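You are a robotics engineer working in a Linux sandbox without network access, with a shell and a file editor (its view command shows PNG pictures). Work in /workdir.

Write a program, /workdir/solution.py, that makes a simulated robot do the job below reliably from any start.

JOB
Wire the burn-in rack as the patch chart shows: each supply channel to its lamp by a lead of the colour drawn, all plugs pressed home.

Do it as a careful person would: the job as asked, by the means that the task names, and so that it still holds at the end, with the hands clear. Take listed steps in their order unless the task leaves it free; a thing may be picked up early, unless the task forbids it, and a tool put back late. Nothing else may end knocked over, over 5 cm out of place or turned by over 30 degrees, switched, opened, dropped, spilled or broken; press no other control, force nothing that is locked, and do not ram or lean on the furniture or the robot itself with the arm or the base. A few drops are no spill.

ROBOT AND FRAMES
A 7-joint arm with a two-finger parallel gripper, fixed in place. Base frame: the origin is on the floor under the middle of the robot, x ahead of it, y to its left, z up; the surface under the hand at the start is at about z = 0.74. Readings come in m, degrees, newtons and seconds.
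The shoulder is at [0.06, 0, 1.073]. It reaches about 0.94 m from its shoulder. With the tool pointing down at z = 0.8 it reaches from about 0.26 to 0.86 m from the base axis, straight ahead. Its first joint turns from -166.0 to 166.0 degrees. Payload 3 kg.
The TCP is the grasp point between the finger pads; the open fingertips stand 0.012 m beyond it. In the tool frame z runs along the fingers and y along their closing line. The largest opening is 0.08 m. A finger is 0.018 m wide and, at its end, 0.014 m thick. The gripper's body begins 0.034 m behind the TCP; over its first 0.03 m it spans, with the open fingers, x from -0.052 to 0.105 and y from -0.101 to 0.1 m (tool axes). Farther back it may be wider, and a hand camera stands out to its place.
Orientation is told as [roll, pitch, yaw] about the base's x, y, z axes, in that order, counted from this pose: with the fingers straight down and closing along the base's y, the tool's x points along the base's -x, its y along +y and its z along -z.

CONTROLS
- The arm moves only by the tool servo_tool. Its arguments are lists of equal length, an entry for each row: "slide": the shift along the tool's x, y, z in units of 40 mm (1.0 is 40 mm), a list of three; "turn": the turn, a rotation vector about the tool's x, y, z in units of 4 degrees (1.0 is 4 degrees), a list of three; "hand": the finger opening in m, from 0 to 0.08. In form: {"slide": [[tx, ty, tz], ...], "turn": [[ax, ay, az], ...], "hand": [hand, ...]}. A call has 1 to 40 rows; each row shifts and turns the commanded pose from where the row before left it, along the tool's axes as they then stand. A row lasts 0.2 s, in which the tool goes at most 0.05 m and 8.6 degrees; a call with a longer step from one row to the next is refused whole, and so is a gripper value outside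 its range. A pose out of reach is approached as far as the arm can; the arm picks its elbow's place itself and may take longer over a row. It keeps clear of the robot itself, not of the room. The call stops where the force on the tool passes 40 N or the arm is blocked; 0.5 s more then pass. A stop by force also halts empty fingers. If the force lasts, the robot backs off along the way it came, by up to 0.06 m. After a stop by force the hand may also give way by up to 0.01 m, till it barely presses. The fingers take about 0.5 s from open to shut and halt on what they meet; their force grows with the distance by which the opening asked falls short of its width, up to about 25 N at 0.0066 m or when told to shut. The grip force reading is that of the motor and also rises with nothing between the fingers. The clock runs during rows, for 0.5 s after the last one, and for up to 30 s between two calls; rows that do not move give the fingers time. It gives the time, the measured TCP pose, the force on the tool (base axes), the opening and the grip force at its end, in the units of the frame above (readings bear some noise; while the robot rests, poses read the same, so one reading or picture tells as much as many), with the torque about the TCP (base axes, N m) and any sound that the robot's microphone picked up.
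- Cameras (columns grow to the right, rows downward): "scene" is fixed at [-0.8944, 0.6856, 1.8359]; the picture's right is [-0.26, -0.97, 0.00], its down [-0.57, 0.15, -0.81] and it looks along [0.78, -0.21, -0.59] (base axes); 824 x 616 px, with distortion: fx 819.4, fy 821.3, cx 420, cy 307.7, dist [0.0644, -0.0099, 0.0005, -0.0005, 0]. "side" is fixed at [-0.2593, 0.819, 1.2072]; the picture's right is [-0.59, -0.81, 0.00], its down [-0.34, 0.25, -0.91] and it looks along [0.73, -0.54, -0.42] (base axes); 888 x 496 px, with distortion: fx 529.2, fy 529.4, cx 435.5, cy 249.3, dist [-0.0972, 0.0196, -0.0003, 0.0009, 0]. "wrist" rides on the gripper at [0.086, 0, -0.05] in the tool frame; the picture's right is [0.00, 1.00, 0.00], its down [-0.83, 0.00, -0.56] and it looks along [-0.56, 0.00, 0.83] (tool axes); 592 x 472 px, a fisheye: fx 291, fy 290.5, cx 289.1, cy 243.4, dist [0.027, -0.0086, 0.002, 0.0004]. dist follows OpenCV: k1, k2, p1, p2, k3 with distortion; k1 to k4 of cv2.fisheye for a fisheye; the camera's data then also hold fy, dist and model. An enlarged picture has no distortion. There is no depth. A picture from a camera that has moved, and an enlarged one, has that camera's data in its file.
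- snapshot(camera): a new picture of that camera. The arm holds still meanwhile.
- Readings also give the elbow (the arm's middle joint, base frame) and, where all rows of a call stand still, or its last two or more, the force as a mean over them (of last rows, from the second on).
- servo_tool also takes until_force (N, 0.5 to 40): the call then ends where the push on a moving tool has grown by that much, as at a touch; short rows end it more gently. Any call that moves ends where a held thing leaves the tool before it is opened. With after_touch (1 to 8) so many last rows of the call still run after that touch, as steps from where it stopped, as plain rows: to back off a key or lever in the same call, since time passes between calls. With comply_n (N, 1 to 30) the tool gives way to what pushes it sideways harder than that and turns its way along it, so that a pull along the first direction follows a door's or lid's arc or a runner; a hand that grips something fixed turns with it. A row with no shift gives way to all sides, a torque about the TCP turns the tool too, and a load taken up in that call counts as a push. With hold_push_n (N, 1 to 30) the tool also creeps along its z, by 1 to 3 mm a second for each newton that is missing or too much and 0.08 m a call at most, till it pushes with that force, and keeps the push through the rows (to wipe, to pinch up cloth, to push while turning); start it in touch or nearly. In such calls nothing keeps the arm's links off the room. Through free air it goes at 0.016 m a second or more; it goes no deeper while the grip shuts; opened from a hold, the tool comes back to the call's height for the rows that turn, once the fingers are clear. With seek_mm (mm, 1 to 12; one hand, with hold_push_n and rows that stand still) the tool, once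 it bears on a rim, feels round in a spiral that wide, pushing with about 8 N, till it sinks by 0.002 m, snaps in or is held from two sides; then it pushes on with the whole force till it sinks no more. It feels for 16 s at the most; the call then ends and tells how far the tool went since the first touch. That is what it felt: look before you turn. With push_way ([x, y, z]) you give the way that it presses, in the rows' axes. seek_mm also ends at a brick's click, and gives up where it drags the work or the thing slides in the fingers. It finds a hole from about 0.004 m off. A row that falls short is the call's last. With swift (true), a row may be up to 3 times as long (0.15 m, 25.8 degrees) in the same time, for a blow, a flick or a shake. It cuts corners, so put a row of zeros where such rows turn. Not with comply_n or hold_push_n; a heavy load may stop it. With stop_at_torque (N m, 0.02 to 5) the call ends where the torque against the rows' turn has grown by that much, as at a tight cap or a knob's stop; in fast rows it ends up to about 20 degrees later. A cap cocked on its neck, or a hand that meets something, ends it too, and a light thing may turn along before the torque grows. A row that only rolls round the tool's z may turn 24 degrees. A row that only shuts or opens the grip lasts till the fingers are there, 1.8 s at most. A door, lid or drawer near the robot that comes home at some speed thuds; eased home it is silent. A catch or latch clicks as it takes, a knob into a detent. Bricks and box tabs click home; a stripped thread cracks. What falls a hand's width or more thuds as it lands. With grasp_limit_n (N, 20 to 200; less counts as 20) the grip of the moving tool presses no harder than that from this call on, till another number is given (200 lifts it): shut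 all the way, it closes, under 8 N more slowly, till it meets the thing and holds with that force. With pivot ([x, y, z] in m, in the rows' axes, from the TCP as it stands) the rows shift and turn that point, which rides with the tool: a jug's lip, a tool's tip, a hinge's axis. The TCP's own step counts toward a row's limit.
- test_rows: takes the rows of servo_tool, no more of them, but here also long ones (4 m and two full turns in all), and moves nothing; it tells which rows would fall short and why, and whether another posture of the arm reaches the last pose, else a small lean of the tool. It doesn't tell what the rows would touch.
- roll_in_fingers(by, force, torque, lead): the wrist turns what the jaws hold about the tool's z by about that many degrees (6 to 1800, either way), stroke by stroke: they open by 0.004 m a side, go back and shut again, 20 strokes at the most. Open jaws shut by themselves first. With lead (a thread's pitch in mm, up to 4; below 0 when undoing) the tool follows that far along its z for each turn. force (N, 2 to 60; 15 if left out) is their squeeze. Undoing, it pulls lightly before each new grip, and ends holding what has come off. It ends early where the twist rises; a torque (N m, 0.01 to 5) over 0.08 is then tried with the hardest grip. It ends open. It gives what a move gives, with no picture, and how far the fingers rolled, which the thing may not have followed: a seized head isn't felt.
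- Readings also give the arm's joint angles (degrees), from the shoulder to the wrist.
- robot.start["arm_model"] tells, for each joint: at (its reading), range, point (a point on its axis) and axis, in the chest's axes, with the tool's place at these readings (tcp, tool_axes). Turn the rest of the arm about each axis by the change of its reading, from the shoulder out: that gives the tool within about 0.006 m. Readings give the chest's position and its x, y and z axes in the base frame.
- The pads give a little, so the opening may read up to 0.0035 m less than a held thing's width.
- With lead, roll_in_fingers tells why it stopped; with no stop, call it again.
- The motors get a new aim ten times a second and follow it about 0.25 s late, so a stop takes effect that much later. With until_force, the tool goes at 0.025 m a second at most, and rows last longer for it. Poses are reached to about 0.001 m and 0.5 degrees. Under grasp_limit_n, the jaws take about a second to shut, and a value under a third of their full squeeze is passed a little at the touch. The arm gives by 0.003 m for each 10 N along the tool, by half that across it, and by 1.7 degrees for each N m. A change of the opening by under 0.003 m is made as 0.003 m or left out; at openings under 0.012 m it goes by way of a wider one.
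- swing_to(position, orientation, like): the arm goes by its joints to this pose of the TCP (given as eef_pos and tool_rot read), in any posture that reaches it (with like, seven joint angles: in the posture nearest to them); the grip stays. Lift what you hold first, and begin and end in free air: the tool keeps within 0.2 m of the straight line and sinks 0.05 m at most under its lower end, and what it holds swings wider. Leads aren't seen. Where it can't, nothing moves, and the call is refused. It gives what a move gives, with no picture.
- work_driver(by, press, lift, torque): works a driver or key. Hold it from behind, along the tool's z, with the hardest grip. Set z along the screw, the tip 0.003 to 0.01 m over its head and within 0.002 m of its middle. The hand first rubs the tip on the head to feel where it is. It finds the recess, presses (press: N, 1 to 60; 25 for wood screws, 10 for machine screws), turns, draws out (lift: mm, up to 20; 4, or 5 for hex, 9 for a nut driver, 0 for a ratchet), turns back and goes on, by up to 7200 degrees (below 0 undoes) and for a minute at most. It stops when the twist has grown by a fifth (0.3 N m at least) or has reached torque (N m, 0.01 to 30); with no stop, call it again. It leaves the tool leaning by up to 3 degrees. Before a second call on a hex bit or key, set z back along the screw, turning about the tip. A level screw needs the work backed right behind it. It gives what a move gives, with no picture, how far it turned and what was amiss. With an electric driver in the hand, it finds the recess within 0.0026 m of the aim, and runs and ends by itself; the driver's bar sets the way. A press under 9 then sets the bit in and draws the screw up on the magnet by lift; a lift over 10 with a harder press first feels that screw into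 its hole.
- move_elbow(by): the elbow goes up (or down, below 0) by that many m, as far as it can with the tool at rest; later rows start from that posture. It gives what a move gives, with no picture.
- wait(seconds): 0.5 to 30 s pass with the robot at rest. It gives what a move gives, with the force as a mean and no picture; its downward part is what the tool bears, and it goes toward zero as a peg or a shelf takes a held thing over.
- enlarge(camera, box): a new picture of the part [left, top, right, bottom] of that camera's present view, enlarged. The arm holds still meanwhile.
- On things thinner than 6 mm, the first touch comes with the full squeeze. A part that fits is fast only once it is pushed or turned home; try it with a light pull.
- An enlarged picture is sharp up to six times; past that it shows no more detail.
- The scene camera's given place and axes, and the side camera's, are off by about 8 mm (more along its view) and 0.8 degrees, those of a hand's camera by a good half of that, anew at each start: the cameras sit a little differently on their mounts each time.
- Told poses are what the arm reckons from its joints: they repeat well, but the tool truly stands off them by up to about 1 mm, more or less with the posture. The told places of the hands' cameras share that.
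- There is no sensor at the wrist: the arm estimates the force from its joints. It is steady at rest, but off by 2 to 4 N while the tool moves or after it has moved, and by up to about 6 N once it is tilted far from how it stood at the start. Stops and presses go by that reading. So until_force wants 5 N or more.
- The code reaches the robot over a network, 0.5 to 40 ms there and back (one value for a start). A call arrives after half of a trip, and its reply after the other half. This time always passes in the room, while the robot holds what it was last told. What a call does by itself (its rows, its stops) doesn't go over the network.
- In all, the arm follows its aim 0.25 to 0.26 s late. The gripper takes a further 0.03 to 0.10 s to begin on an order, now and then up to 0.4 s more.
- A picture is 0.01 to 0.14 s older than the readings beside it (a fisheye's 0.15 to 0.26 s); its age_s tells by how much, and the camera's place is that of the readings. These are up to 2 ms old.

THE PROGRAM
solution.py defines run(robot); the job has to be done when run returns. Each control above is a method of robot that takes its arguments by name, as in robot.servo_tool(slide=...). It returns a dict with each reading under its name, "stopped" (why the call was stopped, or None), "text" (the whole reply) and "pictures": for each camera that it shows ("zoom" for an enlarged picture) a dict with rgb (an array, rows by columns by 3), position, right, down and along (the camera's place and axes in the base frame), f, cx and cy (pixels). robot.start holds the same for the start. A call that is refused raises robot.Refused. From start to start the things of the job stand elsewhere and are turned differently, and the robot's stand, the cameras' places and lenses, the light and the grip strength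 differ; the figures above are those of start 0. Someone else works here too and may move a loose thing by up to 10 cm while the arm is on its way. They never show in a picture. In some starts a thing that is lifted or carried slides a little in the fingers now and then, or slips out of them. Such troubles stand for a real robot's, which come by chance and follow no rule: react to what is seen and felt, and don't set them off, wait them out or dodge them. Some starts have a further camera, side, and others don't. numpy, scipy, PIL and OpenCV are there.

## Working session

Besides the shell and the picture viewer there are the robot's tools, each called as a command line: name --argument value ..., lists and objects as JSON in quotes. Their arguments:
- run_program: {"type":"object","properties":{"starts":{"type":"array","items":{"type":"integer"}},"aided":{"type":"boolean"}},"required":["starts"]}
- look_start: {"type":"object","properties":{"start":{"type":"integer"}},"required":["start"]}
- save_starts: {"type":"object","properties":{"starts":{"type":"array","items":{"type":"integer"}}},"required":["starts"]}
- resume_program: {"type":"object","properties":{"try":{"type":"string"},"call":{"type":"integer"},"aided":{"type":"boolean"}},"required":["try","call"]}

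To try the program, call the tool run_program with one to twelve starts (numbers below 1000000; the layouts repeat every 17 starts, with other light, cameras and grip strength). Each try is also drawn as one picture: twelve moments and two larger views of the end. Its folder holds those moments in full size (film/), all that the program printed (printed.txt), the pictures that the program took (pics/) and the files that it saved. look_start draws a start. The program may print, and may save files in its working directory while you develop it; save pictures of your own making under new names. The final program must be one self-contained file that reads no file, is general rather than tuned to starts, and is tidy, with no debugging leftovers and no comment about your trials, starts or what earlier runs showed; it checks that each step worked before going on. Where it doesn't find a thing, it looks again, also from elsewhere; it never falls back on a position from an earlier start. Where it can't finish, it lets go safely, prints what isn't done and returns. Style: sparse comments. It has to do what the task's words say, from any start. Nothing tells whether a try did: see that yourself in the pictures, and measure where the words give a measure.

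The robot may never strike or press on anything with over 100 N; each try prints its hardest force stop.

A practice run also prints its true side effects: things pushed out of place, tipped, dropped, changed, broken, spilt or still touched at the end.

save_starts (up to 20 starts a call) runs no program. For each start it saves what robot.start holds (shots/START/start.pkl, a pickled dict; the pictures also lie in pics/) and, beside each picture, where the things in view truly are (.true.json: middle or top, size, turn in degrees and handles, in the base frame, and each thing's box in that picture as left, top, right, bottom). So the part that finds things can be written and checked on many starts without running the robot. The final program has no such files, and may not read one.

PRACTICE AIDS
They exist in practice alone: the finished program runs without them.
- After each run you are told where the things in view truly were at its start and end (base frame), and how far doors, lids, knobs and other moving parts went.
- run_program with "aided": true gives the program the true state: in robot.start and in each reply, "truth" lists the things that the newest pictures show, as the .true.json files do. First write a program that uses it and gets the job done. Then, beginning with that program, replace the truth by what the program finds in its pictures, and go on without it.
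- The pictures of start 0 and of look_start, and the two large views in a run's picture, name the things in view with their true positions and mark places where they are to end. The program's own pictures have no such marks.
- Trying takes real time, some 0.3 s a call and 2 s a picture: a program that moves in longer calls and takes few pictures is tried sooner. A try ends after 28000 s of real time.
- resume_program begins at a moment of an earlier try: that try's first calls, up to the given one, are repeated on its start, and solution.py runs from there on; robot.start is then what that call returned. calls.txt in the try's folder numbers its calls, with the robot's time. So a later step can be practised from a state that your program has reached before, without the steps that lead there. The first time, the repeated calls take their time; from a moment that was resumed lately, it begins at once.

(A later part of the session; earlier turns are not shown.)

```bash
cd /workdir && cat src/b_rack.py
```

```text
# The rack and its chart

def socket_spots(view):
    """Pixel centres of small dark round spots that could be sockets."""
    light = cv2.morphologyEx(view.grey, cv2.MORPH_CLOSE, np.ones((21, 21), np.uint8))
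    dark = 1 - view.grey / np.maximum(light, 1)
    _, _, stats, centres = cv2.connectedComponentsWithStats(((dark > 0.33) & (light > 35)).astype(np.uint8))
    widths = SOCKET_WIDTH / view.pixel_size(view.on_level(centres, SOCKET_Z))
    spots = []
    for (x, y, w, h, area), width in zip(stats[1:], widths[1:]):
        inside = min(x, y) >= 2 and x + w + 2 <= dark.shape[1] and y + h + 2 <= dark.shape[0]
        if inside and area >= 3 and area > 0.5 * w * h and 0.5 * width < max(w, h) < 1.5 * width + 1:
            weight = np.clip(dark[y - 2:y + h + 2, x - 2:x + w + 2] - 0.15, 0, None)
            rows, columns = np.mgrid[y - 2:y + h + 2, x - 2:x + w + 2]
            spots.append([np.average(columns, weights=weight), np.average(rows, weights=weight)])
    return np.array(spots).reshape(-1, 2)


def socket_row(view):
    """The middle and yaw of the row of sockets in a view, or None."""
    spots = socket_spots(view)
    if len(spots) < 8:
        return None
    places = view.on_level(spots, SOCKET_Z)[:, :2]
    best, found = 7.0, None
    for (a, b), (i, j) in itertools.product(itertools.permutations(places, 2), ((3, 8), (3, 7), (4, 8), (4, 7))):
        left = (a - b) / (SOCKET_Y[i] - SOCKET_Y[j])
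        middle = a - SOCKET_Y[i] * left
        if abs(np.linalg.norm(left) - 1) < 0.1 and (middle - view.position[:2]) @ [left[1], -left[0]] > 0:
            miss = np.linalg.norm((middle + SOCKET_Y[:, None] * left)[:, None] - places, axis=2).min(axis=1)
            score = np.exp(-(miss / 7) ** 2).sum()
            if score > best:
                best, found = score, (np.array([*middle, 0.0]), bearing(left) - 90.0)
    return found


def middle_of_leads(arm):
    places = []
    for name, picture in arm.robot.start["pictures"].items():
        view = arm.view_of(picture, on_hand=name == "wrist")
        rows, columns = np.nonzero(np.maximum(view.tint["red"], view.tint["yellow"]) > 0.8)
        if len(rows):
            found = view.on_level(np.column_stack([columns, rows]), CABLE_RADIUS)
            places.append(found[np.linalg.norm(found[:, :2], axis=1) < 900])
    cells = np.unique(np.round(np.vstack(places or [np.empty((0, 3))]) / 10), axis=0) * 10
    return np.median(cells, axis=0) * [1, 1, 0] if len(cells) > 30 else arm.position * [1, 1, 0]


SURVEY = [((-130, 0, 170), (0, 0, 0)), ((-120, 190, 130), (30, 15, 0)), ((-120, 220, 130), (-30, 15, 0)),
          ((-150, 0, 170), (0, 50, 0)), ((-120, -220, 130), (30, 15, 0)), ((-120, -190, 130), (-30, 15, 0)),
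          ((-130, 0, 180), (0, 15, 25)), ((-130, 0, 180), (0, 15, -25)), ((-100, 0, 100), (0, 8, 0))]


def survey_rack(arm):
    """Fit the rack's place and the hand camera's mounting to the sockets seen from many sides."""
    views = [arm.look_from(place, hand_axes(*angles)) for place, angles in SURVEY]
    spots = [socket_spots(view) for view in views]

    def sockets(guess):
        return SOCKETS @ attitude(guess[9]).T + guess[6:9]

    def residuals(guess, matches):
        errors = guess[10:].reshape(-1, 3)
        misses = [(remounted(view, guess[:6] + np.r_[error, 0, 0, 0]).project(sockets(guess)[which]) - uv) / 0.25
                  for view, error, (which, uv) in zip(views, errors, matches)]
        return np.concatenate([np.vstack(misses).ravel(), guess[:3] / 5, guess[3:6] / 0.5, guess[10:] / 0.25])

    guess = np.zeros(10 + 3 * len(views))
    for gate in (14.0, 5.0, 1.5):
        matches = []
        for view, uv in zip(views, spots):
            view, uv = remounted(view, guess[:6]), np.vstack([uv, [-1e3, -1e3]])
            miss = np.linalg.norm(view.project(sockets(guess))[:, None] - uv, axis=2)
            size = view.pixel_size(sockets(guess))
            which = np.flatnonzero((miss.min(axis=1) * size < gate) & (size < 1.4))
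            matches.append((which, uv[miss.argmin(axis=1)[which]]))
        guess = least_squares(residuals, guess, loss="soft_l1", args=(matches,), max_nfev=40).x
    sightings = np.bincount(np.concatenate([which for which, _ in matches]), minlength=12)
    dbg("survey", np.round(guess[:10], 2), sightings, np.abs(guess[10:]).max())  #DBG
    if sightings.sum() < 36 or sightings.min() < 1:
        return False
    arm.camera_error = arm.camera_error + guess[:6]
    arm.shift_frame(guess[6:9], guess[9])
    return True


def glyph(patch):
    """The printed sign in the middle of a patch, scaled to a unit vector; None if there is none."""
    dark = np.clip(1 - patch / max(np.percentile(patch, 80), 1), 0, 1)
    _, labels, stats, _ = cv2.connectedComponentsWithStats((dark > max(0.2, dark.max() / 2)).astype(np.uint8))
    rim = np.concatenate([labels[0], labels[-1], labels[:, 0], labels[:, -1]])
    areas = np.where(np.isin(np.arange(len(stats)), [0, *rim]), 0, stats[:, 4])
    if areas.max() < 0.01 * patch.size:
        return None
    x, y, w, h = stats[areas.argmax(), :4]
    shape = cv2.GaussianBlur(cv2.resize(dark[y:y + h, x:x + w], (20, 24), interpolation=cv2.INTER_AREA), (0, 0), 1.0)
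    shape = shape.ravel() - shape.mean()
    return shape / np.linalg.norm(shape)


def socket_labels(arm):
    """The sign printed over each socket."""
    up, left = np.mgrid[36:10:-0.4, 14:-14:-0.4]
    grids, labels = SOCKETS[:, None, None] + np.stack([0 * up, left, up], axis=-1), []
    for panel in np.split(grids, [3, 9]):
        arm.go((-110, 0.9 * panel[..., 1].mean(), 150), hand_axes(0, 25), rest=3)
        view = arm.look_closely(panel.reshape(-1, 3), 10)
        labels += [glyph(view.warp(view.grey, grid)) for grid in panel]
    return labels


def chart_bars(view):
    """The chart's rows from the top, as (colour, left end, right end) in pixels of the inverted view."""
    bars = []
    for colour in COLOURS:
        count, labels, stats, centres = cv2.connectedComponentsWithStats((view.tint[colour] > 0.7).astype(np.uint8))
        behind = view.on_level(centres, RACK_TOP)[:, 0] > 70
        for i in range(1, count):
            w, h, area = stats[i, 2:]
            if behind[i] and w > 0.04 * labels.shape[1] and w > 3 * h and area > 0.3 * w * h:
                rows, columns = np.nonzero(labels == i)
                line = np.polyfit(columns, rows, 1)
                bars.append((colour, *(np.array([u, np.polyval(line, u)]) for u in (columns.max(), columns.min()))))
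    rows = []
    for (colour, a, b), (other, c, d) in itertools.permutations(bars, 2):
        off_line = max(abs(np.interp(p[0], [d[0], a[0]], [d[1], a[1]]) - p[1]) for p in (b, c))
        if colour == other and b[0] > c[0] and off_line < 0.008 * (a[0] - d[0]):
            rows.append((colour, a, d))
    return sorted(rows, key=lambda row: -row[1][1])


def match_signs(signs, labels, sockets):
    """Which socket each sign names; None if that isn't clear. One may follow from the others."""
    alike = np.array([[0.0 if sign is None or labels[s] is None else sign @ labels[s] for s in sockets]
                      for sign in signs])
    rows, columns = linear_sum_assignment(-alike)
    dbg("signs", np.round(alike[rows, columns], 2), np.round(np.sort(alike, axis=1)[:, -2], 2))  #DBG
    sure = (alike[rows, columns] > 0.75) & (alike.argmax(axis=1) == columns)
    return [sockets[c] for c in columns] if sure.sum() >= len(sockets) - 1 else None


def chart_rows(view, labels):
    """The chart as (channel socket, lamp socket, colour) rows, or None."""
    bars = chart_bars(view)
    if len(bars) != len(CHANNELS):
        return None
    corners = np.float32([[side, row] for row in range(len(bars)) for side in (0, 1)])
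    to_picture, _ = cv2.findHomography(corners, np.float32([end for _, *ends in bars for end in ends]))
    down, across = np.mgrid[-0.42:0.42:0.014, 0.025:0.2:0.003]
    named = []
    for sockets, columns in ((CHANNELS, -across[:, ::-1]), (LAMPS, 1 + across)):
        signs = []
        for row in range(len(bars)):
            uv = cv2.perspectiveTransform(np.stack([columns, down + row], axis=-1), to_picture)
            signs.append(glyph(sample(view.grey, uv)))
        named.append(match_signs(signs, labels, sockets))
    return list(zip(*named, (colour for colour, _, _ in bars))) if all(named) else None


def read_chart(arm, labels):
    sheet = np.array([[x, y, z] for x, z in ((110, 40), (230, 260)) for y in (-235, 235)], float)
    for place, tilt in (((0, 0, 360), 24), ((-70, 0, 330), 35), ((-20, -90, 360), 28), ((-20, 90, 360), 28)):
        arm.go(place, hand_axes(0, tilt), rest=3)
        rows = chart_rows(arm.look_closely(sheet, 5), labels)
        if rows:
            return rows
    return None


def find_rack(arm):
    """Look about from over the leads till the rack is found; take up its frame and return its chart."""
    middle = middle_of_leads(arm)
    middle *= min(1.0, 560 / np.linalg.norm(middle))
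    for turn, height in ((0, 220), (0, 170), (25, 220), (-25, 220), (50, 260), (-50, 260)):
        arm.use_base_frame()
        arm.go(attitude(turn / 2) @ middle + height * UP, hand_axes(bearing(middle) + turn, 15), opening=80, rest=3)
        row = socket_row(arm.look())
        if row:
            arm.shift_frame(*row)
            chart = survey_rack(arm) and read_chart(arm, socket_labels(arm))
            if chart:
                return chart
    raise Stuck("the rack or its chart could not be made out, so nothing is wired")
```

```bash
cd /workdir && cat src/c_leads.py
```

```text
# Plugs and cables

def ring(along, half, corner):
    angles = np.radians([90 * side + a for side in range(4) for a in (0, 30, 60, 90)])
    sides = np.repeat([[1, 1], [-1, 1], [-1, -1], [1, -1]], 4, axis=0) * (half - corner)
    return np.column_stack([np.full(16, along), sides + corner * np.column_stack([np.cos(angles), np.sin(angles)])])


BODY = np.vstack([ring(s * x, half, corner) for s in (1, -1) for x, half, corner in ((13, 5.8, 2.0), (11.8, 7, 3.0))])
RELIEF = np.vstack([ring(-NOSE, 4.5, 4.5), ring(TAIL, 3.0, 3.0)])
CABLE_ROOT = np.vstack([ring(TAIL, 3.2, 3.2), ring(TAIL - 15, 5.0, 5.0)])
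CORE = np.array(list(itertools.product(np.linspace(-10, 10, 7), (-4, -2, 0, 2, 4), (0,))), float)
NECK = np.array([[x, 0, 0] for x in range(-16, -30, -2)], float)


@dataclass(eq=False)
class Plug:
    colour: str
    centre: np.ndarray
    axes: np.ndarray  # x points along the pin
    score: float = 0.0
    socket: int = None

    @property
    def yaw(self):
        return bearing(self.axes[:, 0])

    @property
    def pitch(self):
        return float(np.degrees(np.arcsin(self.axes[2, 0])))

    def at(self, along):
        return self.centre + along * self.axes[:, 0]

    def place(self, points):
        return self.centre + points @ self.axes.T

    def moved(self, change):
        """Shifted and turned (rotation vector) in its own axes."""
        return replace(self, centre=self.place(change[:3]), axes=self.axes @ turned(np.radians(change[3:])))


def seated(colour, socket):
    return Plug(colour, SOCKETS[socket] - [NOSE, 0, 0], np.eye(3), socket=socket)


def outline(plug, view):
    """The points of a plug, in its own axes, that make its outline in a view."""
    parts = (BODY, RELIEF, CABLE_ROOT)
    images = [view.project(plug.place(part)).astype(np.float32) for part in parts]
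    loops = [cv2.convexHull(uv, returnPoints=False).ravel() for uv in images]
    found = []
    for i, count in ((0, 48), (1, 20)):
        loop = np.append(loops[i], loops[i][0])
        arc = np.append(0, np.cumsum(np.linalg.norm(np.diff(images[i][loop], axis=0), axis=1)))
        both = np.column_stack([np.interp(np.arange(count) * arc[-1] / count, arc, column)
                                for column in np.hstack([parts[i], images[i]])[loop].T])
        others = [images[k][loops[k]] for k in range(3) if k != i]
        found += [row[:3] for row in both if all(cv2.pointPolygonTest(o, tuple(row[3:]), False) < 0 for o in others)]
    return np.array(found).reshape(-1, 3)


def open_outline(plug, view):
    """The part of the outline that nothing of another colour, nor a finger, lies against."""
    points = outline(plug, view)
    places = plug.place(points)
    free = view.shows(places) & (sample(view.edges(plug.colour)[1], view.project(places)) > 1.5)
    return points[free]


def outline_miss(plug, view, points):
    return sample(view.edges(plug.colour)[0], view.project(points)) * view.pixel_size(points)


def likeness(plug, view):
    """From 0 to 1, how well a view bears the plug out."""
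    points = plug.place(open_outline(plug, view))
    if len(points) < 12:
        return 0.0
    inside = view.project(plug.place(np.vstack([CORE, NECK])))
    own = sample(view.tint[plug.colour], inside)
    filled = np.minimum(own + sample(view.other_tints[plug.colour], inside), 1)
    tolerance = 0.5 + 0.5 * view.pixel_size(plug.centre)
    miss = outline_miss(plug, view, points)
    on_edge = np.maximum(np.exp(-(miss / tolerance) ** 2), 0.25 * (miss < 0)).mean()
    return float(on_edge * filled[:len(CORE)].mean() ** 2 * filled[len(CORE):].mean() * min(1.0, 2 * own.mean()))


def fit_plug(guess, views, spread):
    """Move the plug, by about spread (mm and degrees, its own axes), till its outline fits the views."""
    views = [view for view in views if view.shows(guess.at(-NOSE)) and view.shows(guess.at(NOSE))]
    if not views:
        return replace(guess, score=0.0)
    change, nudges = np.zeros(6), np.vstack([np.zeros(6), np.diag([0.3] * 3 + [1.5] * 3)])
    for scale in (3.0, 2.0, 1.4, 1.0, 0.7, 0.5, 0.5):
        trials = [guess.moved(change + nudge) for nudge in nudges]
        normal = np.diag(1 / np.square(spread))
        pull = -normal @ change
        for view in views:
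            points = open_outline(trials[0], view)
            miss = outline_miss(guess, view, np.array([trial.place(points) for trial in trials]))
            slope = (miss[1:] - miss[0]) / nudges.sum(axis=0)[:, None]
            weight = (1 + (miss[0] / scale) ** 2) ** -2 / (0.5 + view.pixel_size(guess.centre)) ** 2
            normal += (slope * weight) @ slope.T
            pull -= (slope * weight) @ miss[0]
        change += np.linalg.solve(normal, pull)
    plug = guess.moved(change)
    scores = [likeness(plug, view) for view in views]
    return replace(plug, score=float(np.average(scores, weights=[v.pixel_size(plug.centre) ** -2 for v in views])))


def fit_loose(guess, views):
    """Fit a plug that most likely lies flat, but may be propped up or hang."""
    plug = fit_plug(guess, views, (8.0, 8.0, 3.0, 10.0, 6.0, 30.0))
    if 0.1 < plug.score < 0.7:
        askew = fit_plug(plug, views, (8.0, 8.0, 8.0, 25.0, 25.0, 30.0))
        if askew.score > plug.score + 0.05:
            return askew
    return plug


def fit_seated(colour, socket, views):
    """The plug of that colour in a socket, home or half out; None if there is none."""
    home = seated(colour, socket)
    fits = [fit_plug(home, views, (4.0, 0.7, 0.7, 10.0, 3.0, 3.0))]
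    if fits[0].score < 0.7:
        half_out = fit_plug(replace(home, centre=home.at(-6)), views, (3.0, 2.5, 2.5, 10.0, 10.0, 10.0))
        fits.append(replace(half_out, score=half_out.score - 0.1))
    dbg2('   seat', colour, SOCKET_NAMES[socket], [(p.centre - home.centre, round(p.score, 2)) for p in fits])  #DBG
    fits = [plug for plug in fits if plug.score > 0.3 and np.linalg.norm((plug.at(TIP) - SOCKETS[socket])[1:]) < 4]
    return max(fits, key=lambda plug: plug.score, default=None)


INSIDE = np.vstack([CORE * 1.2, NECK])
AROUND = np.array([[x, s * 10.5, 0] for x in range(-12, 13, 4) for s in (1, -1)]
                  + [[x, s * 7.5, 0] for x in range(-18, -28, -3) for s in (1, -1)]
                  + [[x, y, 0] for x in (17, 19) for y in (-6, -3, 0, 3, 6)], float)


def plug_guesses(view, colour):
    """Rough poses of whatever is thick enough to be a plug lying on the bench."""
    x, y = np.mgrid[-400:-10:1.5, -540:540:1.5]
    level = np.stack([x, y, np.full_like(x, HALF_WIDTH)], axis=-1)
    usable = view.shows(level) & (view.pixel_size(level) < 1.7)
    own, other = (view.warp(tint[colour], level) * usable for tint in (view.tint, view.other_tints))
    disc = cv2.getStructuringElement(cv2.MORPH_ELLIPSE, (9, 9)).astype(np.float32)
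    own_share, other_share = (cv2.filter2D(image, -1, disc / disc.sum()) for image in (own, other))
    rows, columns = 2 * np.array(np.nonzero(((own_share > 0.35) & (own_share + other_share > 0.7))[::2, ::2]))
    turns = np.array([attitude(yaw) for yaw in range(0, 360, 10)])
    pattern = (np.vstack([INSIDE, AROUND]) @ turns.transpose(0, 2, 1))[..., 1::-1] / 1.5
    uv = np.column_stack([columns, rows])[:, None, None] + pattern
    inside = sample(np.minimum(own + 0.6 * other, 1), uv[..., :len(INSIDE), :]).mean(axis=-1)
    match = inside - 0.5 * sample(own, uv[..., len(INSIDE):, :]).mean(axis=-1)
    return [Plug(colour, level[rows[i], columns[i]], turns[k], score=match[i, k] + 0.1 / view.pixel_size(level[rows[i], columns[i]]))
            for i, k in zip(*np.nonzero(match > 0.6))]


def loose_plugs(views, colour, plugged):
    """The plugs of a colour that lie on the bench, the clearest first."""
    guesses, found = sorted((g for view in views for g in plug_guesses(view, colour)), key=lambda g: -g.score), []
    for _ in range(16):
        if guesses:
            found.append(fit_loose(guesses[0], views))
            dbg2('   cand', colour, guesses[0].centre, round(guesses[0].yaw), round(guesses[0].score, 2), found[-1].centre, round(found[-1].yaw), round(found[-1].pitch), round(found[-1].score, 2))  #DBG
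            tip, good = guesses[0].at(TIP), found[-1].score > 0.7
            guesses = [g for g in guesses if np.linalg.norm(g.at(TIP) - tip) > 9
                       and not (good and np.linalg.norm(g.centre - found[-1].centre) < 11)]
    return distinct(found, plugged, 0.4)


def distinct(found, known, least):
    """The good fits, best first, but none twice and none that is in fact in a socket."""
    kept = []
    for plug in sorted(found, key=lambda p: -p.score):
        if (plug.score > least and (plug.at(TIP)[0] < 0 or plug.centre[2] < 25)
                and all(np.linalg.norm(plug.centre - other.centre) > 11 for other in kept + known)):
            kept.append(plug)
    return kept


STRIDE = CABLE_LENGTH / 60
BENDS = np.array([b for b in itertools.product((-0.4, -0.24, -0.1, 0, 0.1, 0.24, 0.4), repeat=2) if np.hypot(*b) < 0.45])


def off_cable(points, views, colour):
    """How badly the views deny that a cable of that colour runs through the points."""
    total, weights = np.zeros(len(points)), np.full(len(points), 0.01)
    for view in views:
        uv, size = view.project(points), view.pixel_size(points)
        own, other = (sample(distance, uv) * size for distance in view.edges(colour))
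        faint, hidden = 5 - 9 * sample(view.tint[colour], uv), 1.3 + other + 0.1 * np.abs(own)
        miss = np.minimum(np.clip(own + 1.6, 0, np.maximum(faint, 1.6)), hidden)
        weight = view.shows(points) / np.maximum(size, 1.0) ** 4
        total, weights = total + weight * miss**2, weights + weight
    return (total + 0.03) / weights


def trace(plug, views, length, width=250):
    """The likeliest courses of a plug's cable over that length: their points and costs, best first."""
    paths, ways, costs = plug.at(TAIL)[None, None], -plug.axes[None, :, 0], np.zeros(1)
    for _ in range(round(length / STRIDE)):
        side = np.cross(UP, ways) + 1e-6
        side /= np.linalg.norm(side, axis=1, keepdims=True)
        ways = (ways[:, None] + BENDS @ np.stack([side, np.cross(ways, side)], axis=1)).reshape(-1, 3)
        ways /= np.linalg.norm(ways, axis=1, keepdims=True)
        parents = np.repeat(np.arange(len(paths)), len(BENDS))
        points = paths[parents, -1] + STRIDE * ways
        costs = ((costs[:, None] + 8 * (BENDS**2).sum(axis=1)).ravel() + off_cable(points, views, plug.colour)
                 + np.clip(1.0 - points[:, 2], 0, 2))
        order = np.argsort(costs)[:12 * width]
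        cells = np.round(np.hstack([points[order] / (2.5, 2.5, 4), ways[order] * 4])).astype(int)
        keep = order[np.sort(np.unique(cells, axis=0, return_index=True)[1])[:width]]
        paths, ways, costs = np.hstack([paths[parents[keep]], points[keep, None]]), ways[keep], costs[keep]
    return paths, costs


def join(first, second):
    """The cost and course of the best cable made of two traced halves."""
    (a, cost_a), (b, cost_b) = first, second
    way_a, way_b = (a[:, -1] - a[:, -2])[:, None] / STRIDE, (b[:, -2] - b[:, -1]) / STRIDE
    way, gap = (way_a + way_b) / 2, b[:, -1] - a[:, None, -1]
    along = (gap * way).sum(axis=2)
    across = np.linalg.norm(gap - along[..., None] * way, axis=2)
    total = cost_a[:, None] + cost_b + (along / 6) ** 2 + (across / 3) ** 2 + 6 * ((way_a - way_b) ** 2).sum(axis=2)
    i, j = np.unravel_index(total.argmin(), total.shape)
    return min(total[i, j], 300.0), np.vstack([a[i], b[j, ::-1]])


def pairings(items):
    """All ways to group the items in twos; of an odd number, one stays single."""
    if len(items) < 2:
        yield []
    elif len(items) % 2:
        for single in items:
            yield from pairings([item for item in items if item is not single])
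    else:
        for partner in items[1:]:
            for rest in pairings([item for item in items[1:] if item is not partner]):
                yield [(items[0], partner)] + rest


def plugged_in(views, colour):
    def tinted(socket):
        core = seated(colour, socket).place(CORE - [3, 0, 0])
        return max(sample(view.tint[colour], view.project(core)).mean() for view in views) > 0.4

    found = [fit_seated(colour, socket, views) for socket in range(len(SOCKETS)) if tinted(socket)]
    return [plug for plug in found if plug]


def far_end(plug, views):
    """Follow a plug's cable to the plug at its other end, lying or in the air."""
    path = trace(plug, views, CABLE_LENGTH)[0][0]
    end, way = path[-1], path[-2] - path[-5]
    poses = [(np.append(end[:2], HALF_WIDTH), attitude(bearing(way))),
             (end, attitude(bearing(way), np.degrees(np.arctan2(way[2], np.hypot(*way[:2])))))]
    fits = [fit_loose(Plug(plug.colour, place + ahead * axes[:, 0], axes), views)
            for place, axes in poses for ahead in range(5, 45, 7)]
    dbg2('   far end', end, [(p.centre.round(), round(p.yaw), round(p.pitch), round(p.score, 2)) for p in fits if p.score > 0.2])  #DBG
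    return max(fits, key=lambda fit: fit.score)


@dataclass(eq=False)
class Lead:
    ends: list  # its two plugs, the one for the left socket first
    sockets: list  # where they belong
    path: np.ndarray

    @property
    def loose(self):
        return [plug for plug in self.ends if plug.socket is None]

    def lay_at(self, *plugs):
        return all(plug.colour == end.colour and np.linalg.norm(plug.centre - end.centre) < 25
                   for plug, end in zip(plugs, self.ends))


def misplacement(plug, socket):
    if plug.socket is None:
        return np.linalg.norm(plug.centre - SOCKETS[socket]) ** 2 / 100
    return 0.0 if plug.socket == socket else 1e5


def find_leads(views, colour, chart, last_seen):
    """The leads of a colour, each given to a row of the chart, and whether all of that is beyond doubt."""
    rows = [sorted(row[:2]) for row in chart if row[2] == colour]
    plugged = plugged_in(views, colour)
    plugs = plugged + loose_plugs(views, colour, plugged)
    if len(plugs) < 2 * len(rows):
        plugs += distinct([far_end(plug, views) for plug in plugs], plugs, 0.25)
    plugs = plugs[:max(2 * len(rows), len(plugged))]
    halves = {plug: trace(plug, views, CABLE_LENGTH / 2) for plug in plugs}
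    cables = {pair: join(halves[pair[0]], halves[pair[1]]) for pair in itertools.combinations(plugs, 2)}

    def cost(pairing):
        return sum(cables[a, b][0] + 0.02 * np.linalg.norm(a.centre - b.centre)
                   - 30 * any({a.socket, b.socket} == set(row) for row in rows)
                   - 15 * any(lead.lay_at(a, b) or lead.lay_at(b, a) for lead in last_seen) for a, b in pairing)

    best, *others = sorted(pairings(plugs), key=cost)
    dbg('  ', colour, [(SOCKET_NAMES[p.socket] + '%+.1f' % (p.centre[0] + NOSE) if p.socket is not None else '%d,%d,%d/%d' % (*p.centre, p.yaw)) + ' %.2f' % p.score for p in plugs], [round(cost(p)) for p in [best] + others])  #DBG
    clear = len(plugs) == 2 * len(rows) and all(cost(other) > cost(best) + 15 for other in others)
    if not best:
        return [], clear
    costs = np.array([[[sum(map(misplacement, ends, row)) for ends in (pair, pair[::-1])] for row in rows]
                      for pair in best])
    return [Lead(list(best[i][::1 - 2 * costs[i, j].argmin()]), rows[j], cables[best[i]][1])
            for i, j in zip(*linear_sum_assignment(costs.min(axis=2)))], clear
```

```bash
cd /workdir && cat src/d_hand.py
```

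```text
# Taking hold of a lead

FINGER_HALF, FINGER_THICK, FINGER_TIP = 9.0, 14.0, 12.0
OPENING = 26.0
GRIP_AT, LOW_GRIP, HIGH_GRIP = -3.0, 8.5, 12.3  # the TCP along a plug and over its axis
STAND_OFF = 14.0  # from the pin to the panel while the plug is lined up
TRAVEL_Z = 72.0  # the fingertips clear the cables that are plugged in
HAND = np.array([[x, side * y, z] for side in (1, -1) for x, y, z in (
    (-9, 28, 12), (9, 28, 12), (-20, 101, -34), (20, 101, -34), (-33, 101, -55), (33, 101, -55),
    (-52, 25, -58), (105, 25, -40))], float)


@dataclass
class Grasp:
    place: np.ndarray
    axes: np.ndarray
    landing: np.ndarray  # where the fingers come down, to slide from there
    cost: float
    opening: float = OPENING


def clutter_round(plug, cable, views):
    """Points inside whatever else lies about a plug, and for each whether it is the plug's own cable."""
    grid = np.mgrid[-95:96:2.0, -95:96:2.0, CABLE_RADIUS:62:2.2].reshape(3, -1).T + plug.centre * [1, 1, 0]
    grid = grid[(grid[:, 0] < -2) & (np.abs((grid - plug.centre) @ plug.axes) > (NOSE, HALF_WIDTH, HALF_WIDTH)).any(axis=1)]
    for view in views:
        coloured = np.maximum(view.tint["red"], view.other_tints["red"])
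        grid = grid[~view.shows(grid) | (sample(coloured, view.project(grid)) > 0.5)]
    shown = np.array([view.shows(grid) for view in views])
    images = [view.project(grid) for view in views]
    found, own = [], []
    for colour in COLOURS:
        inside = np.array([sample(v.edges(colour)[0], uv) * v.pixel_size(grid) < -0.6 for v, uv in zip(views, images)])
        covered = np.array([sample(v.edges(colour)[1], uv) < 1 for v, uv in zip(views, images)])
        there = (inside | covered | ~shown).all(axis=0) & ((inside & shown).sum(axis=0) >= 2)
        there &= (shown & ~inside).sum(axis=0) <= 1
        if colour == plug.colour:
            there &= ~np.all([on_plug(plug, v, uv) | ~s for v, uv, s in zip(views, images, shown)], axis=0)
        near = np.linalg.norm((grid[there, None] - cable) / (6.5, 6.5, 8), axis=2).min(axis=1) < 1
        found.append(grid[there])
        own.append(near & (colour == plug.colour))
    return np.vstack(found), np.concatenate(own)


def on_plug(plug, view, uv):
    mask = np.zeros(view.rgb.shape[:2], np.uint8)
    hull = cv2.convexHull(view.project(plug.place(np.vstack([BODY * 1.1, RELIEF]))).round().astype(np.int32))
    return sample(cv2.fillConvexPoly(mask, hull, 1).astype(np.float32), uv) > 0.2


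def can_stand(arm, place, axes):
    """Whether the hand keeps off the rack there, and the wrist within its turn."""
    x, _, z = (place + HAND @ axes.T).T
    touches = ((x > -5) & (z < RACK_TOP + 5)) | ((x > LAMP_FRONT - 5) & (z < LAMP_TOP + 5))
    yaw = wrap(bearing(axes[:, 1]) - 90.0)
    wrist = bearing(arm.origin + arm.turn @ place) - bearing(arm.turn[:, 0]) - yaw
    return not touches.any() and abs(yaw) < 115 and -190 < wrist < 108


def best_approach(arm, place, yaw, tilt, top, clutter, opening=OPENING):
    """The way to bring the open fingers to a place that catches the least of other cables between them.

    The fingers come down where the bench is free and slide in, which pushes a cable that is in the way aside.
    """
    axes, level = hand_axes(yaw, tilt), attitude(yaw)
    if not can_stand(arm, place, axes):
        return Grasp(place, axes, place, np.inf)
    points, own = clutter
    ahead, left, rise = ((points - place) @ level).T
    ahead = ahead + rise * np.tan(np.radians(tilt))
    tips = place[2] - FINGER_TIP * np.cos(np.radians(tilt)) - FINGER_HALF * np.sin(np.radians(tilt))
    stiff = (points[:, 0] > -62) & (points[:, 2] > 28)  # plugs in their sockets, and the cable just behind them
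    resists = np.clip(stiff * (opening / 2 + FINGER_THICK - 5 - np.abs(left)) / 12, 0.06, 1)

    def caught(shift, lift=0.0):
        aside = np.abs(left - shift[1]) - opening / 2
        weight = np.where(own, 0.3 * (aside > -3), np.where((aside < FINGER_THICK / 2) | stiff, 1.0, 0.3))
        inside = np.clip((FINGER_HALF + 5 - np.abs(ahead - shift[0])) / 3, 0, 1) * (aside < FINGER_THICK + 3)
        return weight * inside * (points[:, 2] + 0.5 > tips + lift)

    there = caught((0, 0))
    best = Grasp(place, axes, place, there.sum())
    for shift in map(np.array, itertools.product(range(-70, 71, 7), range(-48, 49, 8))):
        lift = max(top + 1.5 - tips, 0.0) if shift[1] else 0.0
        cost = 3 + 0.08 * np.linalg.norm(shift) + 2 * bool(shift[1])
        if cost < best.cost:
            margin = 0.0 if shift[0] > 0 and not shift[1] else 6.0  # but for its heel, a fingertip rides over cables
            stays = np.where(points[:, 2] + 0.5 < tips + lift + margin, 1.0, resists)
            cost += caught(shift, lift).sum() + (caught(shift / 2, lift) + there) @ stays
            landing = place + level @ [*shift, 0] + lift * UP
            if cost < best.cost and can_stand(arm, landing, axes):
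                best = Grasp(place, axes, landing, cost)
    return replace(best, opening=opening)


def plug_grasps(arm, plug, clutter, turn=0.0):
    """Ways to take a plug; one that is taken askew turns straight as the fingers close."""
    skews = ((0, OPENING, 0), (13, OPENING, 6), (-13, OPENING, 6), (28, 35.0, 12), (-28, 35.0, 12))
    for (skew, opening, toll), (rise, weak) in itertools.product(skews, ((LOW_GRIP, 0), (HIGH_GRIP, 3))):
        place = plug.at(GRIP_AT)
        place[2] = max(place[2], HALF_WIDTH) + rise
        tilt = np.clip(TILT + plug.pitch, 2, 20) if not turn else 5.0
        top = plug.centre[2] + HALF_WIDTH
        grasp = best_approach(arm, place, plug.yaw + turn + skew, tilt, top, clutter, opening)
        yield replace(grasp, cost=grasp.cost + toll + weak)


def cable_grasps(arm, cable, clutter):
    for i, skew in itertools.product(range(2, len(cable) - 1, 2), (0, 30, -30, 180, 150, -150)):
        place = cable[i].copy()
        place[2] = max(place[2] + 6, FINGER_TIP + 1.7)
        grasp = best_approach(arm, place, bearing(cable[i - 1] - cable[i + 1]) + skew, 0.0, cable[i, 2] + 4, clutter)
        yield replace(grasp, cost=grasp.cost + 4 + i + 3 * (skew % 180 != 0))


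def drag_grasp(arm, plug, cable, clutter):
    """The best hold on a lead for dragging its plug: by the plug, the wrong way round, or by the cable."""
    return min([*plug_grasps(arm, plug, clutter, 180.0), *cable_grasps(arm, cable, clutter)], key=lambda g: g.cost)


def overhead(place, axes):
    """The point at travelling height from which the fingers go straight along themselves to a place."""
    return place + axes[:, 2] * (TRAVEL_Z - place[2]) / axes[2, 2]


def turn_to(arm, place, axes, **options):
    """Go there without turning the wrist the wrong way round."""
    yaw = wrap(bearing(axes[:, 1]) - 90.0)
    halfway = [((arm.aim + place) / 2, hand_axes((wrap(arm.yaw) + yaw) / 2))] if abs(yaw - wrap(arm.yaw)) > 150 else []
    return arm.follow(halfway + [(place, axes)], **options)


def withdraw(arm):
    """Open a little and rise clear."""
    arm.grip(max(arm.gap + 4, OPENING))
    arm.go(overhead(arm.position, arm.axes) + 10 * UP, step=25)


def feel_to(arm, place, axes):
    """Go there gently; False if something is met well short of it."""
    if not arm.go(place, axes, step=5, until_force=8):
        arm.go(arm.position + 0.7 * UP, axes, rest=0)
    return np.linalg.norm(arm.position - place) < 5


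def take_hold(arm, grasp, least, most):
    """Close on the lead; False, with the hand clear again, if the fingers don't hold what was meant."""
    if grasp.cost == np.inf:
        return False
    if turn_to(arm, overhead(grasp.landing, grasp.axes), grasp.axes, opening=grasp.opening):
        stops = map(tuple, (grasp.landing, np.append(grasp.place[:2], grasp.landing[2]), grasp.place))
        if all(feel_to(arm, place, grasp.axes) for place in dict.fromkeys(stops)):
            arm.grip(0)
            if least < arm.gap < most:
                return True
    withdraw(arm)
    return False


def lift_out(arm, grasp, height):
    """Go back the way the fingers slid in, from under any cable, and up."""
    back = grasp.landing + 3 * UP
    return arm.follow([(place, grasp.axes) for place in (grasp.place + 3 * UP, back, np.append(back[:2], height))],
                      step=15, rest=0)


def in_hand(arm, plug):
    """The plug in the tool's frame, squared up between the pads."""
    centre, (x, _, z) = (plug.centre - arm.position) @ arm.axes, plug.axes[:, 0] @ arm.axes
    along = np.array([x, 0, z]) / np.hypot(x, z)
    return replace(plug, centre=centre * [1, 0, 1], axes=np.column_stack([along, [0, 1, 0], np.cross(along, [0, 1, 0])]))


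def in_room(arm, held):
    return replace(held, centre=arm.position + arm.axes @ held.centre, axes=arm.axes @ held.axes)


def measure_held(arm, held):
    """See where the plug now sits between the pads; None if it isn't there."""
    expected, place, axes = in_room(arm, held), arm.position, arm.axes
    view = arm.look_closely(expected.place(np.vstack([BODY, RELIEF])), 40)

    def behind_pads(points):
        x, y, _ = np.moveaxis((points - place) @ axes, -1, 0)
        return (np.abs(y) > 5.3) & (x < FINGER_HALF - 2)

    view.hidden = behind_pads
    fits = []
    for ahead, (up, dip) in itertools.product((0, 5, -5, 10), ((0, 0), (-3, 0), (3, 0), (0, 15), (0, -15))):
        guess = expected.moved(np.array([ahead, 0, up, 0, dip, 0], float))
        fits.append(fit_plug(guess, [view], (2.0, 0.5, 3.0, 1.5, 6.0, 1.5)))
        if fits[-1].score > 0.76:
            break
    plug = max(fits, key=lambda p: p.score)
    dbg('   held', held.centre, '->', (plug.centre - place) @ axes, 'pitch %.1f -> %.1f' % (expected.pitch, plug.pitch), [round(f.score, 2) for f in fits], truth_near(arm, plug))  #DBG
    return in_hand(arm, plug) if plug.score > 0.4 else None


# Plugging in

def facing(held, socket, depth):
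    """The tool's pose that has the held plug's tip that deep in a socket."""
    lean = np.degrees(np.arcsin(held.axes[2, 0]))
    axes = hand_axes(0, np.clip(lean, TILT - 3, TILT + 14))
    return SOCKETS[socket] + [depth, 0, 0] - axes @ held.at(TIP), axes


def sits_well(held):
    """Whether a plug so held can go home, straight and with the fingers off the panel."""
    lean = np.degrees(np.arcsin(held.axes[2, 0]))
    corner = ([-FINGER_HALF, 0, FINGER_TIP] - held.centre) @ held.axes
    return TILT - 10 < lean < TILT + 20 and 0 < corner[0] < NOSE - 0.5 and corner[2] < 5


def press_home(arm, held, socket):
    """Push the plug, its pin in the socket, till it snaps in; whether it was heard to."""
    snapped = False
    for past in (5.5, 8.0):
        arm.go(*facing(held, socket, TIP - NOSE + past), step=1.5, rest=3)
        snapped = "snap" in arm.heard
        if snapped or arm.force[0] < -28:
            break
    arm.go(arm.aim + [0.25 * min(arm.force[0] + 3, 0), 0, 0])
    return snapped


def plug_in(arm, held, socket):
    """Put the held plug into a socket; False if it is still outside."""
    for miss in ((0, 0), (0, 0), (0, 1.5), (0, -1.5), (1.5, 0), (-1.5, 0)):
        arm.go(*facing(held, socket, -STAND_OFF), step=15, rest=3)
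        held = measure_held(arm, held) if arm.gap > 11 else None
        if held is None or not sits_well(held):
            return False
        offset = np.array([0, *miss])
        place, axes = facing(held, socket, -3)
        arm.go(place + offset, axes, step=5)
        if np.linalg.norm(arm.position - place - offset) > 0.8:
            arm.go(place + offset, axes)
        arm.go(facing(held, socket, 6)[0] + offset, axes, step=2, until_force=22)
        depth = in_room(arm, held).at(TIP)[0]
        dbg('   depth %.1f' % depth, 'F', arm.force)  #DBG
        if "snap" in arm.heard:
            return True
        if depth > 2.5 or (depth > 1 and arm.force[0] > -13):
            if press_home(arm, held, socket) or in_room(arm, held).at(TIP)[0] > 6:
                return True
    arm.go(*facing(held, socket, -STAND_OFF), step=15)
    return False


def grip_seated(arm, plug):
    """Take hold of a plug that is in a socket; the plug in the tool's frame, or None."""
    axes = hand_axes(0, TILT)
    place = np.array([plug.at(GRIP_AT - 2)[0], SOCKET_Y[plug.socket], SOCKET_Z + LOW_GRIP])
    arm.go(place + [-40, 0, 60], axes, opening=OPENING)
    if take_hold(arm, Grasp(place, axes, place, 0.0), 12, 15.5):
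        return in_hand(arm, replace(plug, centre=np.append(plug.centre[0], SOCKETS[plug.socket, 1:]), axes=np.eye(3)))
    return None
```

```bash
cd /workdir && cat src/e_job.py
```

```text
# The job

OVERVIEW = [(-115, y, 270) for y in (220, 0, -220)]
SECOND_LOOK = [(-170, 330, 220), (-95, 200, 210), (-200, 70, 200), (-95, 0, 210), (-200, -70, 200),
               (-95, -200, 210), (-170, -330, 220)]
MOST_STEPS, MOST_TRIES = 60, 9
PROUD_FROM_AFAR, PROUD = 3.0, 0.8  # a plug that is seen to stand out farther is pressed again


def wired_path(sockets):
    """About how a lead hangs and lies between two sockets."""
    t = np.linspace(0, 1, 60)[:, None]
    a, b = SOCKETS[sockets] + [TAIL - NOSE, 0, 0]
    curves = [(1 - t) ** 2 * (1 + 2 * t) * a + t**2 * (3 - 2 * t) * b - 3 * t * (1 - t) * [bulge, 0, 0]
              for bulge in range(50, 300, 5)]
    return min(curves, key=lambda c: abs(np.linalg.norm(np.diff(c, axis=0), axis=1).sum() - 0.97 * CABLE_LENGTH))


def crowding(path, place):
    return np.exp(-(np.linalg.norm((path - place)[:, :2], axis=1) / 24) ** 2).sum()


def lies_under(plug, socket):
    """Whether a plug in that socket would keep the fingers from this one."""
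    return plug.centre[0] > -70 and abs(plug.centre[1] - SOCKET_Y[socket]) < 22


def clasps(path, lead):
    """How often a loose lead would be wound round one that is wired along that path."""
    loop = np.vstack([path[0] + [100, 0, 0], path, path[-1] + [100, 0, 0]])[:, :2].astype(np.float32)
    ends, sockets = ([cv2.pointPolygonTest(loop, tuple(place[:2]), False) > 0 for place in places]
                     for places in ([plug.centre for plug in lead.ends], SOCKETS[lead.sockets]))
    return np.not_equal(ends, sockets).sum() if ends[0] != ends[1] else 0


def next_lead(leads):
    """The lead to wire first, so that few cables come to lie over waiting plugs or to be wound round another."""
    paths = {lead: wired_path(lead.sockets) for lead in leads}
    cost = {(a, b): sum(crowding(paths[a], plug.centre) for plug in b.loose)
            + 8 * sum(lies_under(plug, socket) for plug in b.loose for socket in a.sockets)
            + 0.3 * sum(crowding(b.path, plug.centre) for plug in a.loose)
            + clasps(paths[a], b) * (np.ptp(SOCKET_Y[b.sockets]) / 170) ** 2
            for a, b in itertools.permutations(leads, 2)}
    return min(itertools.permutations(leads), key=lambda order: sum(map(cost.get, itertools.combinations(order, 2))))[0]


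def next_end(lead):
    """The end to plug in next, with its socket: first one that goes away from the other, the shorter way."""
    def cost(end):
        plug, socket = lead.ends[end], lead.sockets[end]
        outward = (SOCKET_Y[socket] - plug.centre[1]) * (1 - 2 * end)
        return np.inf if plug.socket is not None else outward if outward > -15 else 500 - outward

    end = min((0, 1), key=cost)
    return lead.ends[end], lead.sockets[end]


def free_place(plug, lead, leads):
    """A spot near the plug where it can be taken up again without hindrance."""
    others = np.vstack([other.path for other in leads if other is not lead] + [[[0, 0, 0]]])
    partner = next(end for end in lead.ends if end is not plug)

    def cost(place):
        span = np.linalg.norm(place - partner.centre)
        return (crowding(others, place) + crowding(others, place - [25, 0, 0]) + max(span - 250, 70 - span, 0) / 10
                + np.linalg.norm(place - plug.centre) / 60 + max(-150 - place[0], abs(place[1]) - 380, 0) / 40)

    return min((np.array([x, plug.centre[1] + y, HALF_WIDTH]) for x in range(-220, -99, 15)
                for y in range(-120, 121, 15)), key=cost)


class Job:
    def __init__(self, robot):
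        self.arm = Arm(robot)
        self.chart, self.leads, self.seat_limit, self.pressed = [], [], -PROUD_FROM_AFAR, set()
        self.tries, self.misses, self.clearings = Counter(), Counter(), Counter()

    def run(self):
        self.chart = find_rack(self.arm)
        for _ in range(MOST_STEPS):
            self.take_stock()
            if self.step():
                continue
            if self.undone():
                self.take_stock(thorough=True)
            self.check_seats()
            if not self.step():
                return
        self.take_stock(thorough=True)
        self.check_seats()

    def look_over(self, places):
        arm = self.arm
        return [arm.look_from(place, hand_axes(0, -15)) for place in places[::1 if arm.position[1] > 0 else -1]]

    def take_stock(self, thorough=False):
        """Find all leads anew, with more pictures where the first leave a doubt."""
        self.rise()
        views = self.look_over(OVERVIEW)
        self.arm.untwist()
        dbg('STOCK', self.arm.robot.n)  #DBG
        found = [] if thorough else [find_leads(views, colour, self.chart, self.leads) for colour in COLOURS]
        if thorough or not all(clear for _, clear in found):
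            views += self.look_over(SECOND_LOOK)
            dbg('STOCK', self.arm.robot.n, 'thorough')  #DBG
            found = [find_leads(views, colour, self.chart, self.leads) for colour in COLOURS]
        self.leads, self.seat_limit = [lead for leads, _ in found for lead in leads], -PROUD_FROM_AFAR

    def check_seats(self):
        """Measure from close above how far the plugs stand out of their sockets."""
        for group in np.arange(len(SOCKETS)).reshape(-1, 3):
            self.arm.go((40, 0.9 * SOCKET_Y[group].mean(), 165), hand_axes(0), rest=3)
            view = self.arm.look_closely(np.vstack([SOCKETS[group], SOCKETS[group] - [50, 0, 0]]), 25)
            for lead in self.leads:
                lead.ends = [plug.socket in group and fit_seated(plug.colour, plug.socket, [view]) or plug
                             for plug in lead.ends]
        noses = [plug.at(NOSE)[0] for lead in self.leads for plug in lead.ends if plug.socket is not None]
        self.seat_limit = max(np.median(noses or [0.0]), -0.5) - PROUD
        dbg('SEATS', self.arm.robot.n, sorted('%s%+.1f %.2f' % (SOCKET_NAMES[p.socket], p.at(NOSE)[0], p.score) for lead in self.leads for p in lead.ends if p.socket is not None))  #DBG

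    def rise(self):
        x, y, z = self.arm.position
        if z < 140:
            turn_to(self.arm, np.array([min(x, -70), y, 150]), hand_axes(0, 5), rest=0)

    def is_home(self, plug, socket):
        return plug.socket == socket and plug.at(NOSE)[0] > self.seat_limit - 1.0 * (socket in self.pressed)

    def undone(self):
        done = [lead.sockets for lead in self.leads if all(map(self.is_home, lead.ends, lead.sockets))]
        return [row for row in self.chart if sorted(row[:2]) not in done]

    def step(self):
        """Do the next thing that is wanted; False if nothing more can be tried."""
        ends = [(lead, plug, socket) for lead in self.leads for plug, socket in zip(lead.ends, lead.sockets)]
        for lead, plug, socket in ends:
            if plug.socket is not None and not self.is_home(plug, socket) and self.tries[plug.socket] < MOST_TRIES:
                self.tries[plug.socket] += 1
                if plug.socket == socket:
                    self.press_again(plug)
                else:
                    self.unplug(plug, lead)
                return True
        taken = [plug.socket for _, plug, _ in ends]
        waiting = [lead for lead in self.leads if lead.loose
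                   and next_end(lead)[1] not in taken and self.tries[next_end(lead)[1]] < MOST_TRIES]
        if not waiting:
            return False
        fresh = [lead for lead in waiting if self.tries[next_end(lead)[1]] < 5] or waiting
        lead = next_lead([lead for lead in fresh if len(lead.loose) == 1] or fresh)
        plug, socket = next_end(lead)
        self.pressed.clear()
        for owner, other, _ in ends:
            if other is not plug and other.socket is None and lies_under(other, socket) and self.clearings[socket] < 2:
                self.clearings[socket] += 1
                self.clear_away(other, owner)
                return True
        self.connect(lead, plug, socket)
        return True

    def inspect(self, plug):
        """Look at a loose plug from four sides; it, the start of its cable and the clutter, or None."""
        arm = self.arm
        x, y, _ = plug.centre
        side = 70 * np.sign(arm.position[1] - y)
        stands = [((min(x + 85, 40), y, 160), 0), ((min(x + 35, -30), y + side, 140), 0),
                  ((min(x + 35, -30), y - side, 140), 0), ((min(x, -45), y, TRAVEL_Z + 8), 6)]
        views = [arm.look_from(place, hand_axes(0, tilt)) for place, tilt in stands]
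        seen = fit_loose(plug, views)
        dbg('  inspect', arm.robot.n, seen.centre, 'yaw %.0f pitch %.0f' % (seen.yaw, seen.pitch), [round(likeness(seen, v), 2) for v in views], truth_near(arm, seen))  #DBG
        if seen.score < 0.3 or likeness(seen, views[-1]) < 0.15:
            return None
        cable = trace(seen, views, 90)[0][0]
        return seen, cable, clutter_round(seen, cable, views)

    def connect(self, lead, plug, socket):
        arm = self.arm
        self.tries[socket] += 1
        dbg('CONNECT', plug.colour, plug.centre, SOCKET_NAMES[socket], 'try', self.tries[socket])  #DBG
        found = self.inspect(plug)
        if not found:
            return
        seen, cable, clutter = found
        grasp = min(plug_grasps(arm, seen, clutter), key=lambda g: g.cost)
        dbg('  grasp', grasp.place, 'slide', grasp.landing - grasp.place, 'cost %.1f' % grasp.cost, 'clutter', len(clutter[0]))  #DBG
        if grasp.cost > 14 + 5 * self.tries[socket] or self.misses[socket] >= 2:
            drag = drag_grasp(arm, seen, cable, clutter)
            if drag.cost < grasp.cost or self.misses[socket] >= 2:
                self.misses[socket] = 0
                self.lay_aside(seen, drag, free_place(plug, lead, self.leads))
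                return
        if not take_hold(arm, grasp, 12, 15.5):
            self.misses[socket] += 1
            return
        self.misses[socket] = 0
        held = in_hand(arm, seen)
        if lift_out(arm, grasp, TRAVEL_Z) and self.carry(held, socket) and plug_in(arm, held, socket):
            dbg('  OUTCOME home')  #DBG
            lead.ends[lead.ends.index(plug)] = seated(plug.colour, socket)
            withdraw(arm)
        else:
            dbg('  OUTCOME out')  #DBG
            self.put_down(free_place(plug, lead, self.leads))

    def clear_away(self, plug, lead):
        dbg('CLEAR', plug.colour, plug.centre)  #DBG
        found = self.inspect(plug)
        if found:
            self.lay_aside(found[0], drag_grasp(self.arm, *found), free_place(plug, lead, self.leads))

    def carry(self, held, socket):
        arm = self.arm
        place, axes = facing(held, socket, -STAND_OFF)
        x, y, _ = arm.aim
        stops = [(min(x, -70), y, TRAVEL_Z), (-70, place[1], TRAVEL_Z), (place[0], place[1], TRAVEL_Z)]
        return arm.follow([(stop, axes) for stop in stops], step=25, swing=6)

    def put_down(self, place):
        """Lay whatever the fingers still hold on the bench."""
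        arm = self.arm
        if arm.gap > 2:
            axes = hand_axes(0, TILT)
            arm.follow([((min(arm.aim[0], -50), arm.aim[1], TRAVEL_Z), axes), (np.append(place[:2], TRAVEL_Z), axes)], step=25)
            arm.go(place + (HIGH_GRIP + 2) * UP, step=5, until_force=8)
        withdraw(arm)

    def lay_aside(self, plug, grasp, goal):
        """Drag a plug to a free place, pointing at the rack."""
        arm = self.arm
        dbg('  ASIDE', grasp.place - plug.centre, 'yaw %.0f' % (bearing(grasp.axes[:, 1]) - 90), 'slide', grasp.landing - grasp.place, 'cost %.1f' % grasp.cost, 'to', goal)  #DBG
        if not take_hold(arm, grasp, 2, 24):
            return
        yaw = wrap(bearing(grasp.axes[:, 1]) - 90.0)
        for share in np.linspace(1, 0, 11):
            turn = attitude(-share * np.clip(plug.yaw, -140, 140))
            place, axes = goal + turn @ (grasp.place - plug.centre), turn @ grasp.axes
            if abs(yaw - share * plug.yaw) < 115 and can_stand(arm, place, axes):
                place[2] = grasp.place[2] + 2
                arm.follow([(grasp.place + 8 * UP, grasp.axes), (place + 6 * UP, axes), (place, axes)],
                           step=5, swing=3, until_force=7)
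                break
        withdraw(arm)

    def press_again(self, plug):
        """Press home a plug that stands proud."""
        arm = self.arm
        dbg('PRESS', SOCKET_NAMES[plug.socket], plug.centre)  #DBG
        held = grip_seated(arm, plug)
        if held:
            press_home(arm, held, plug.socket)
            self.pressed.add(plug.socket)
            withdraw(arm)

    def unplug(self, plug, lead):
        arm = self.arm
        dbg('UNPLUG', SOCKET_NAMES[plug.socket], plug.centre)  #DBG
        held = grip_seated(arm, plug)
        if held:
            if arm.go(arm.aim - [25, 0, 0], step=2):
                self.put_down(free_place(plug, lead, self.leads))
            else:
                withdraw(arm)


def run(robot):
    robot = Spy(robot)  #DBG
    job = Job(robot)
    try:
        job.run()
    except (Stuck, robot.Refused) as reason:
        print(f"Stopped: {reason}")
        if job.arm.opening == 0:
            job.put_down(job.arm.position * [0, 1, 0] + [-130, 0, HALF_WIDTH])
    job.rise()
    for channel, lamp, colour in job.undone():
        print(f"Not done: channel {SOCKET_NAMES[channel]} to lamp {SOCKET_NAMES[lamp]} ({colour})")
    print('steps', sum(job.tries.values()), 'time', job.arm.reply['time_s'], 'undone', len(job.undone()))  #DBG
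```

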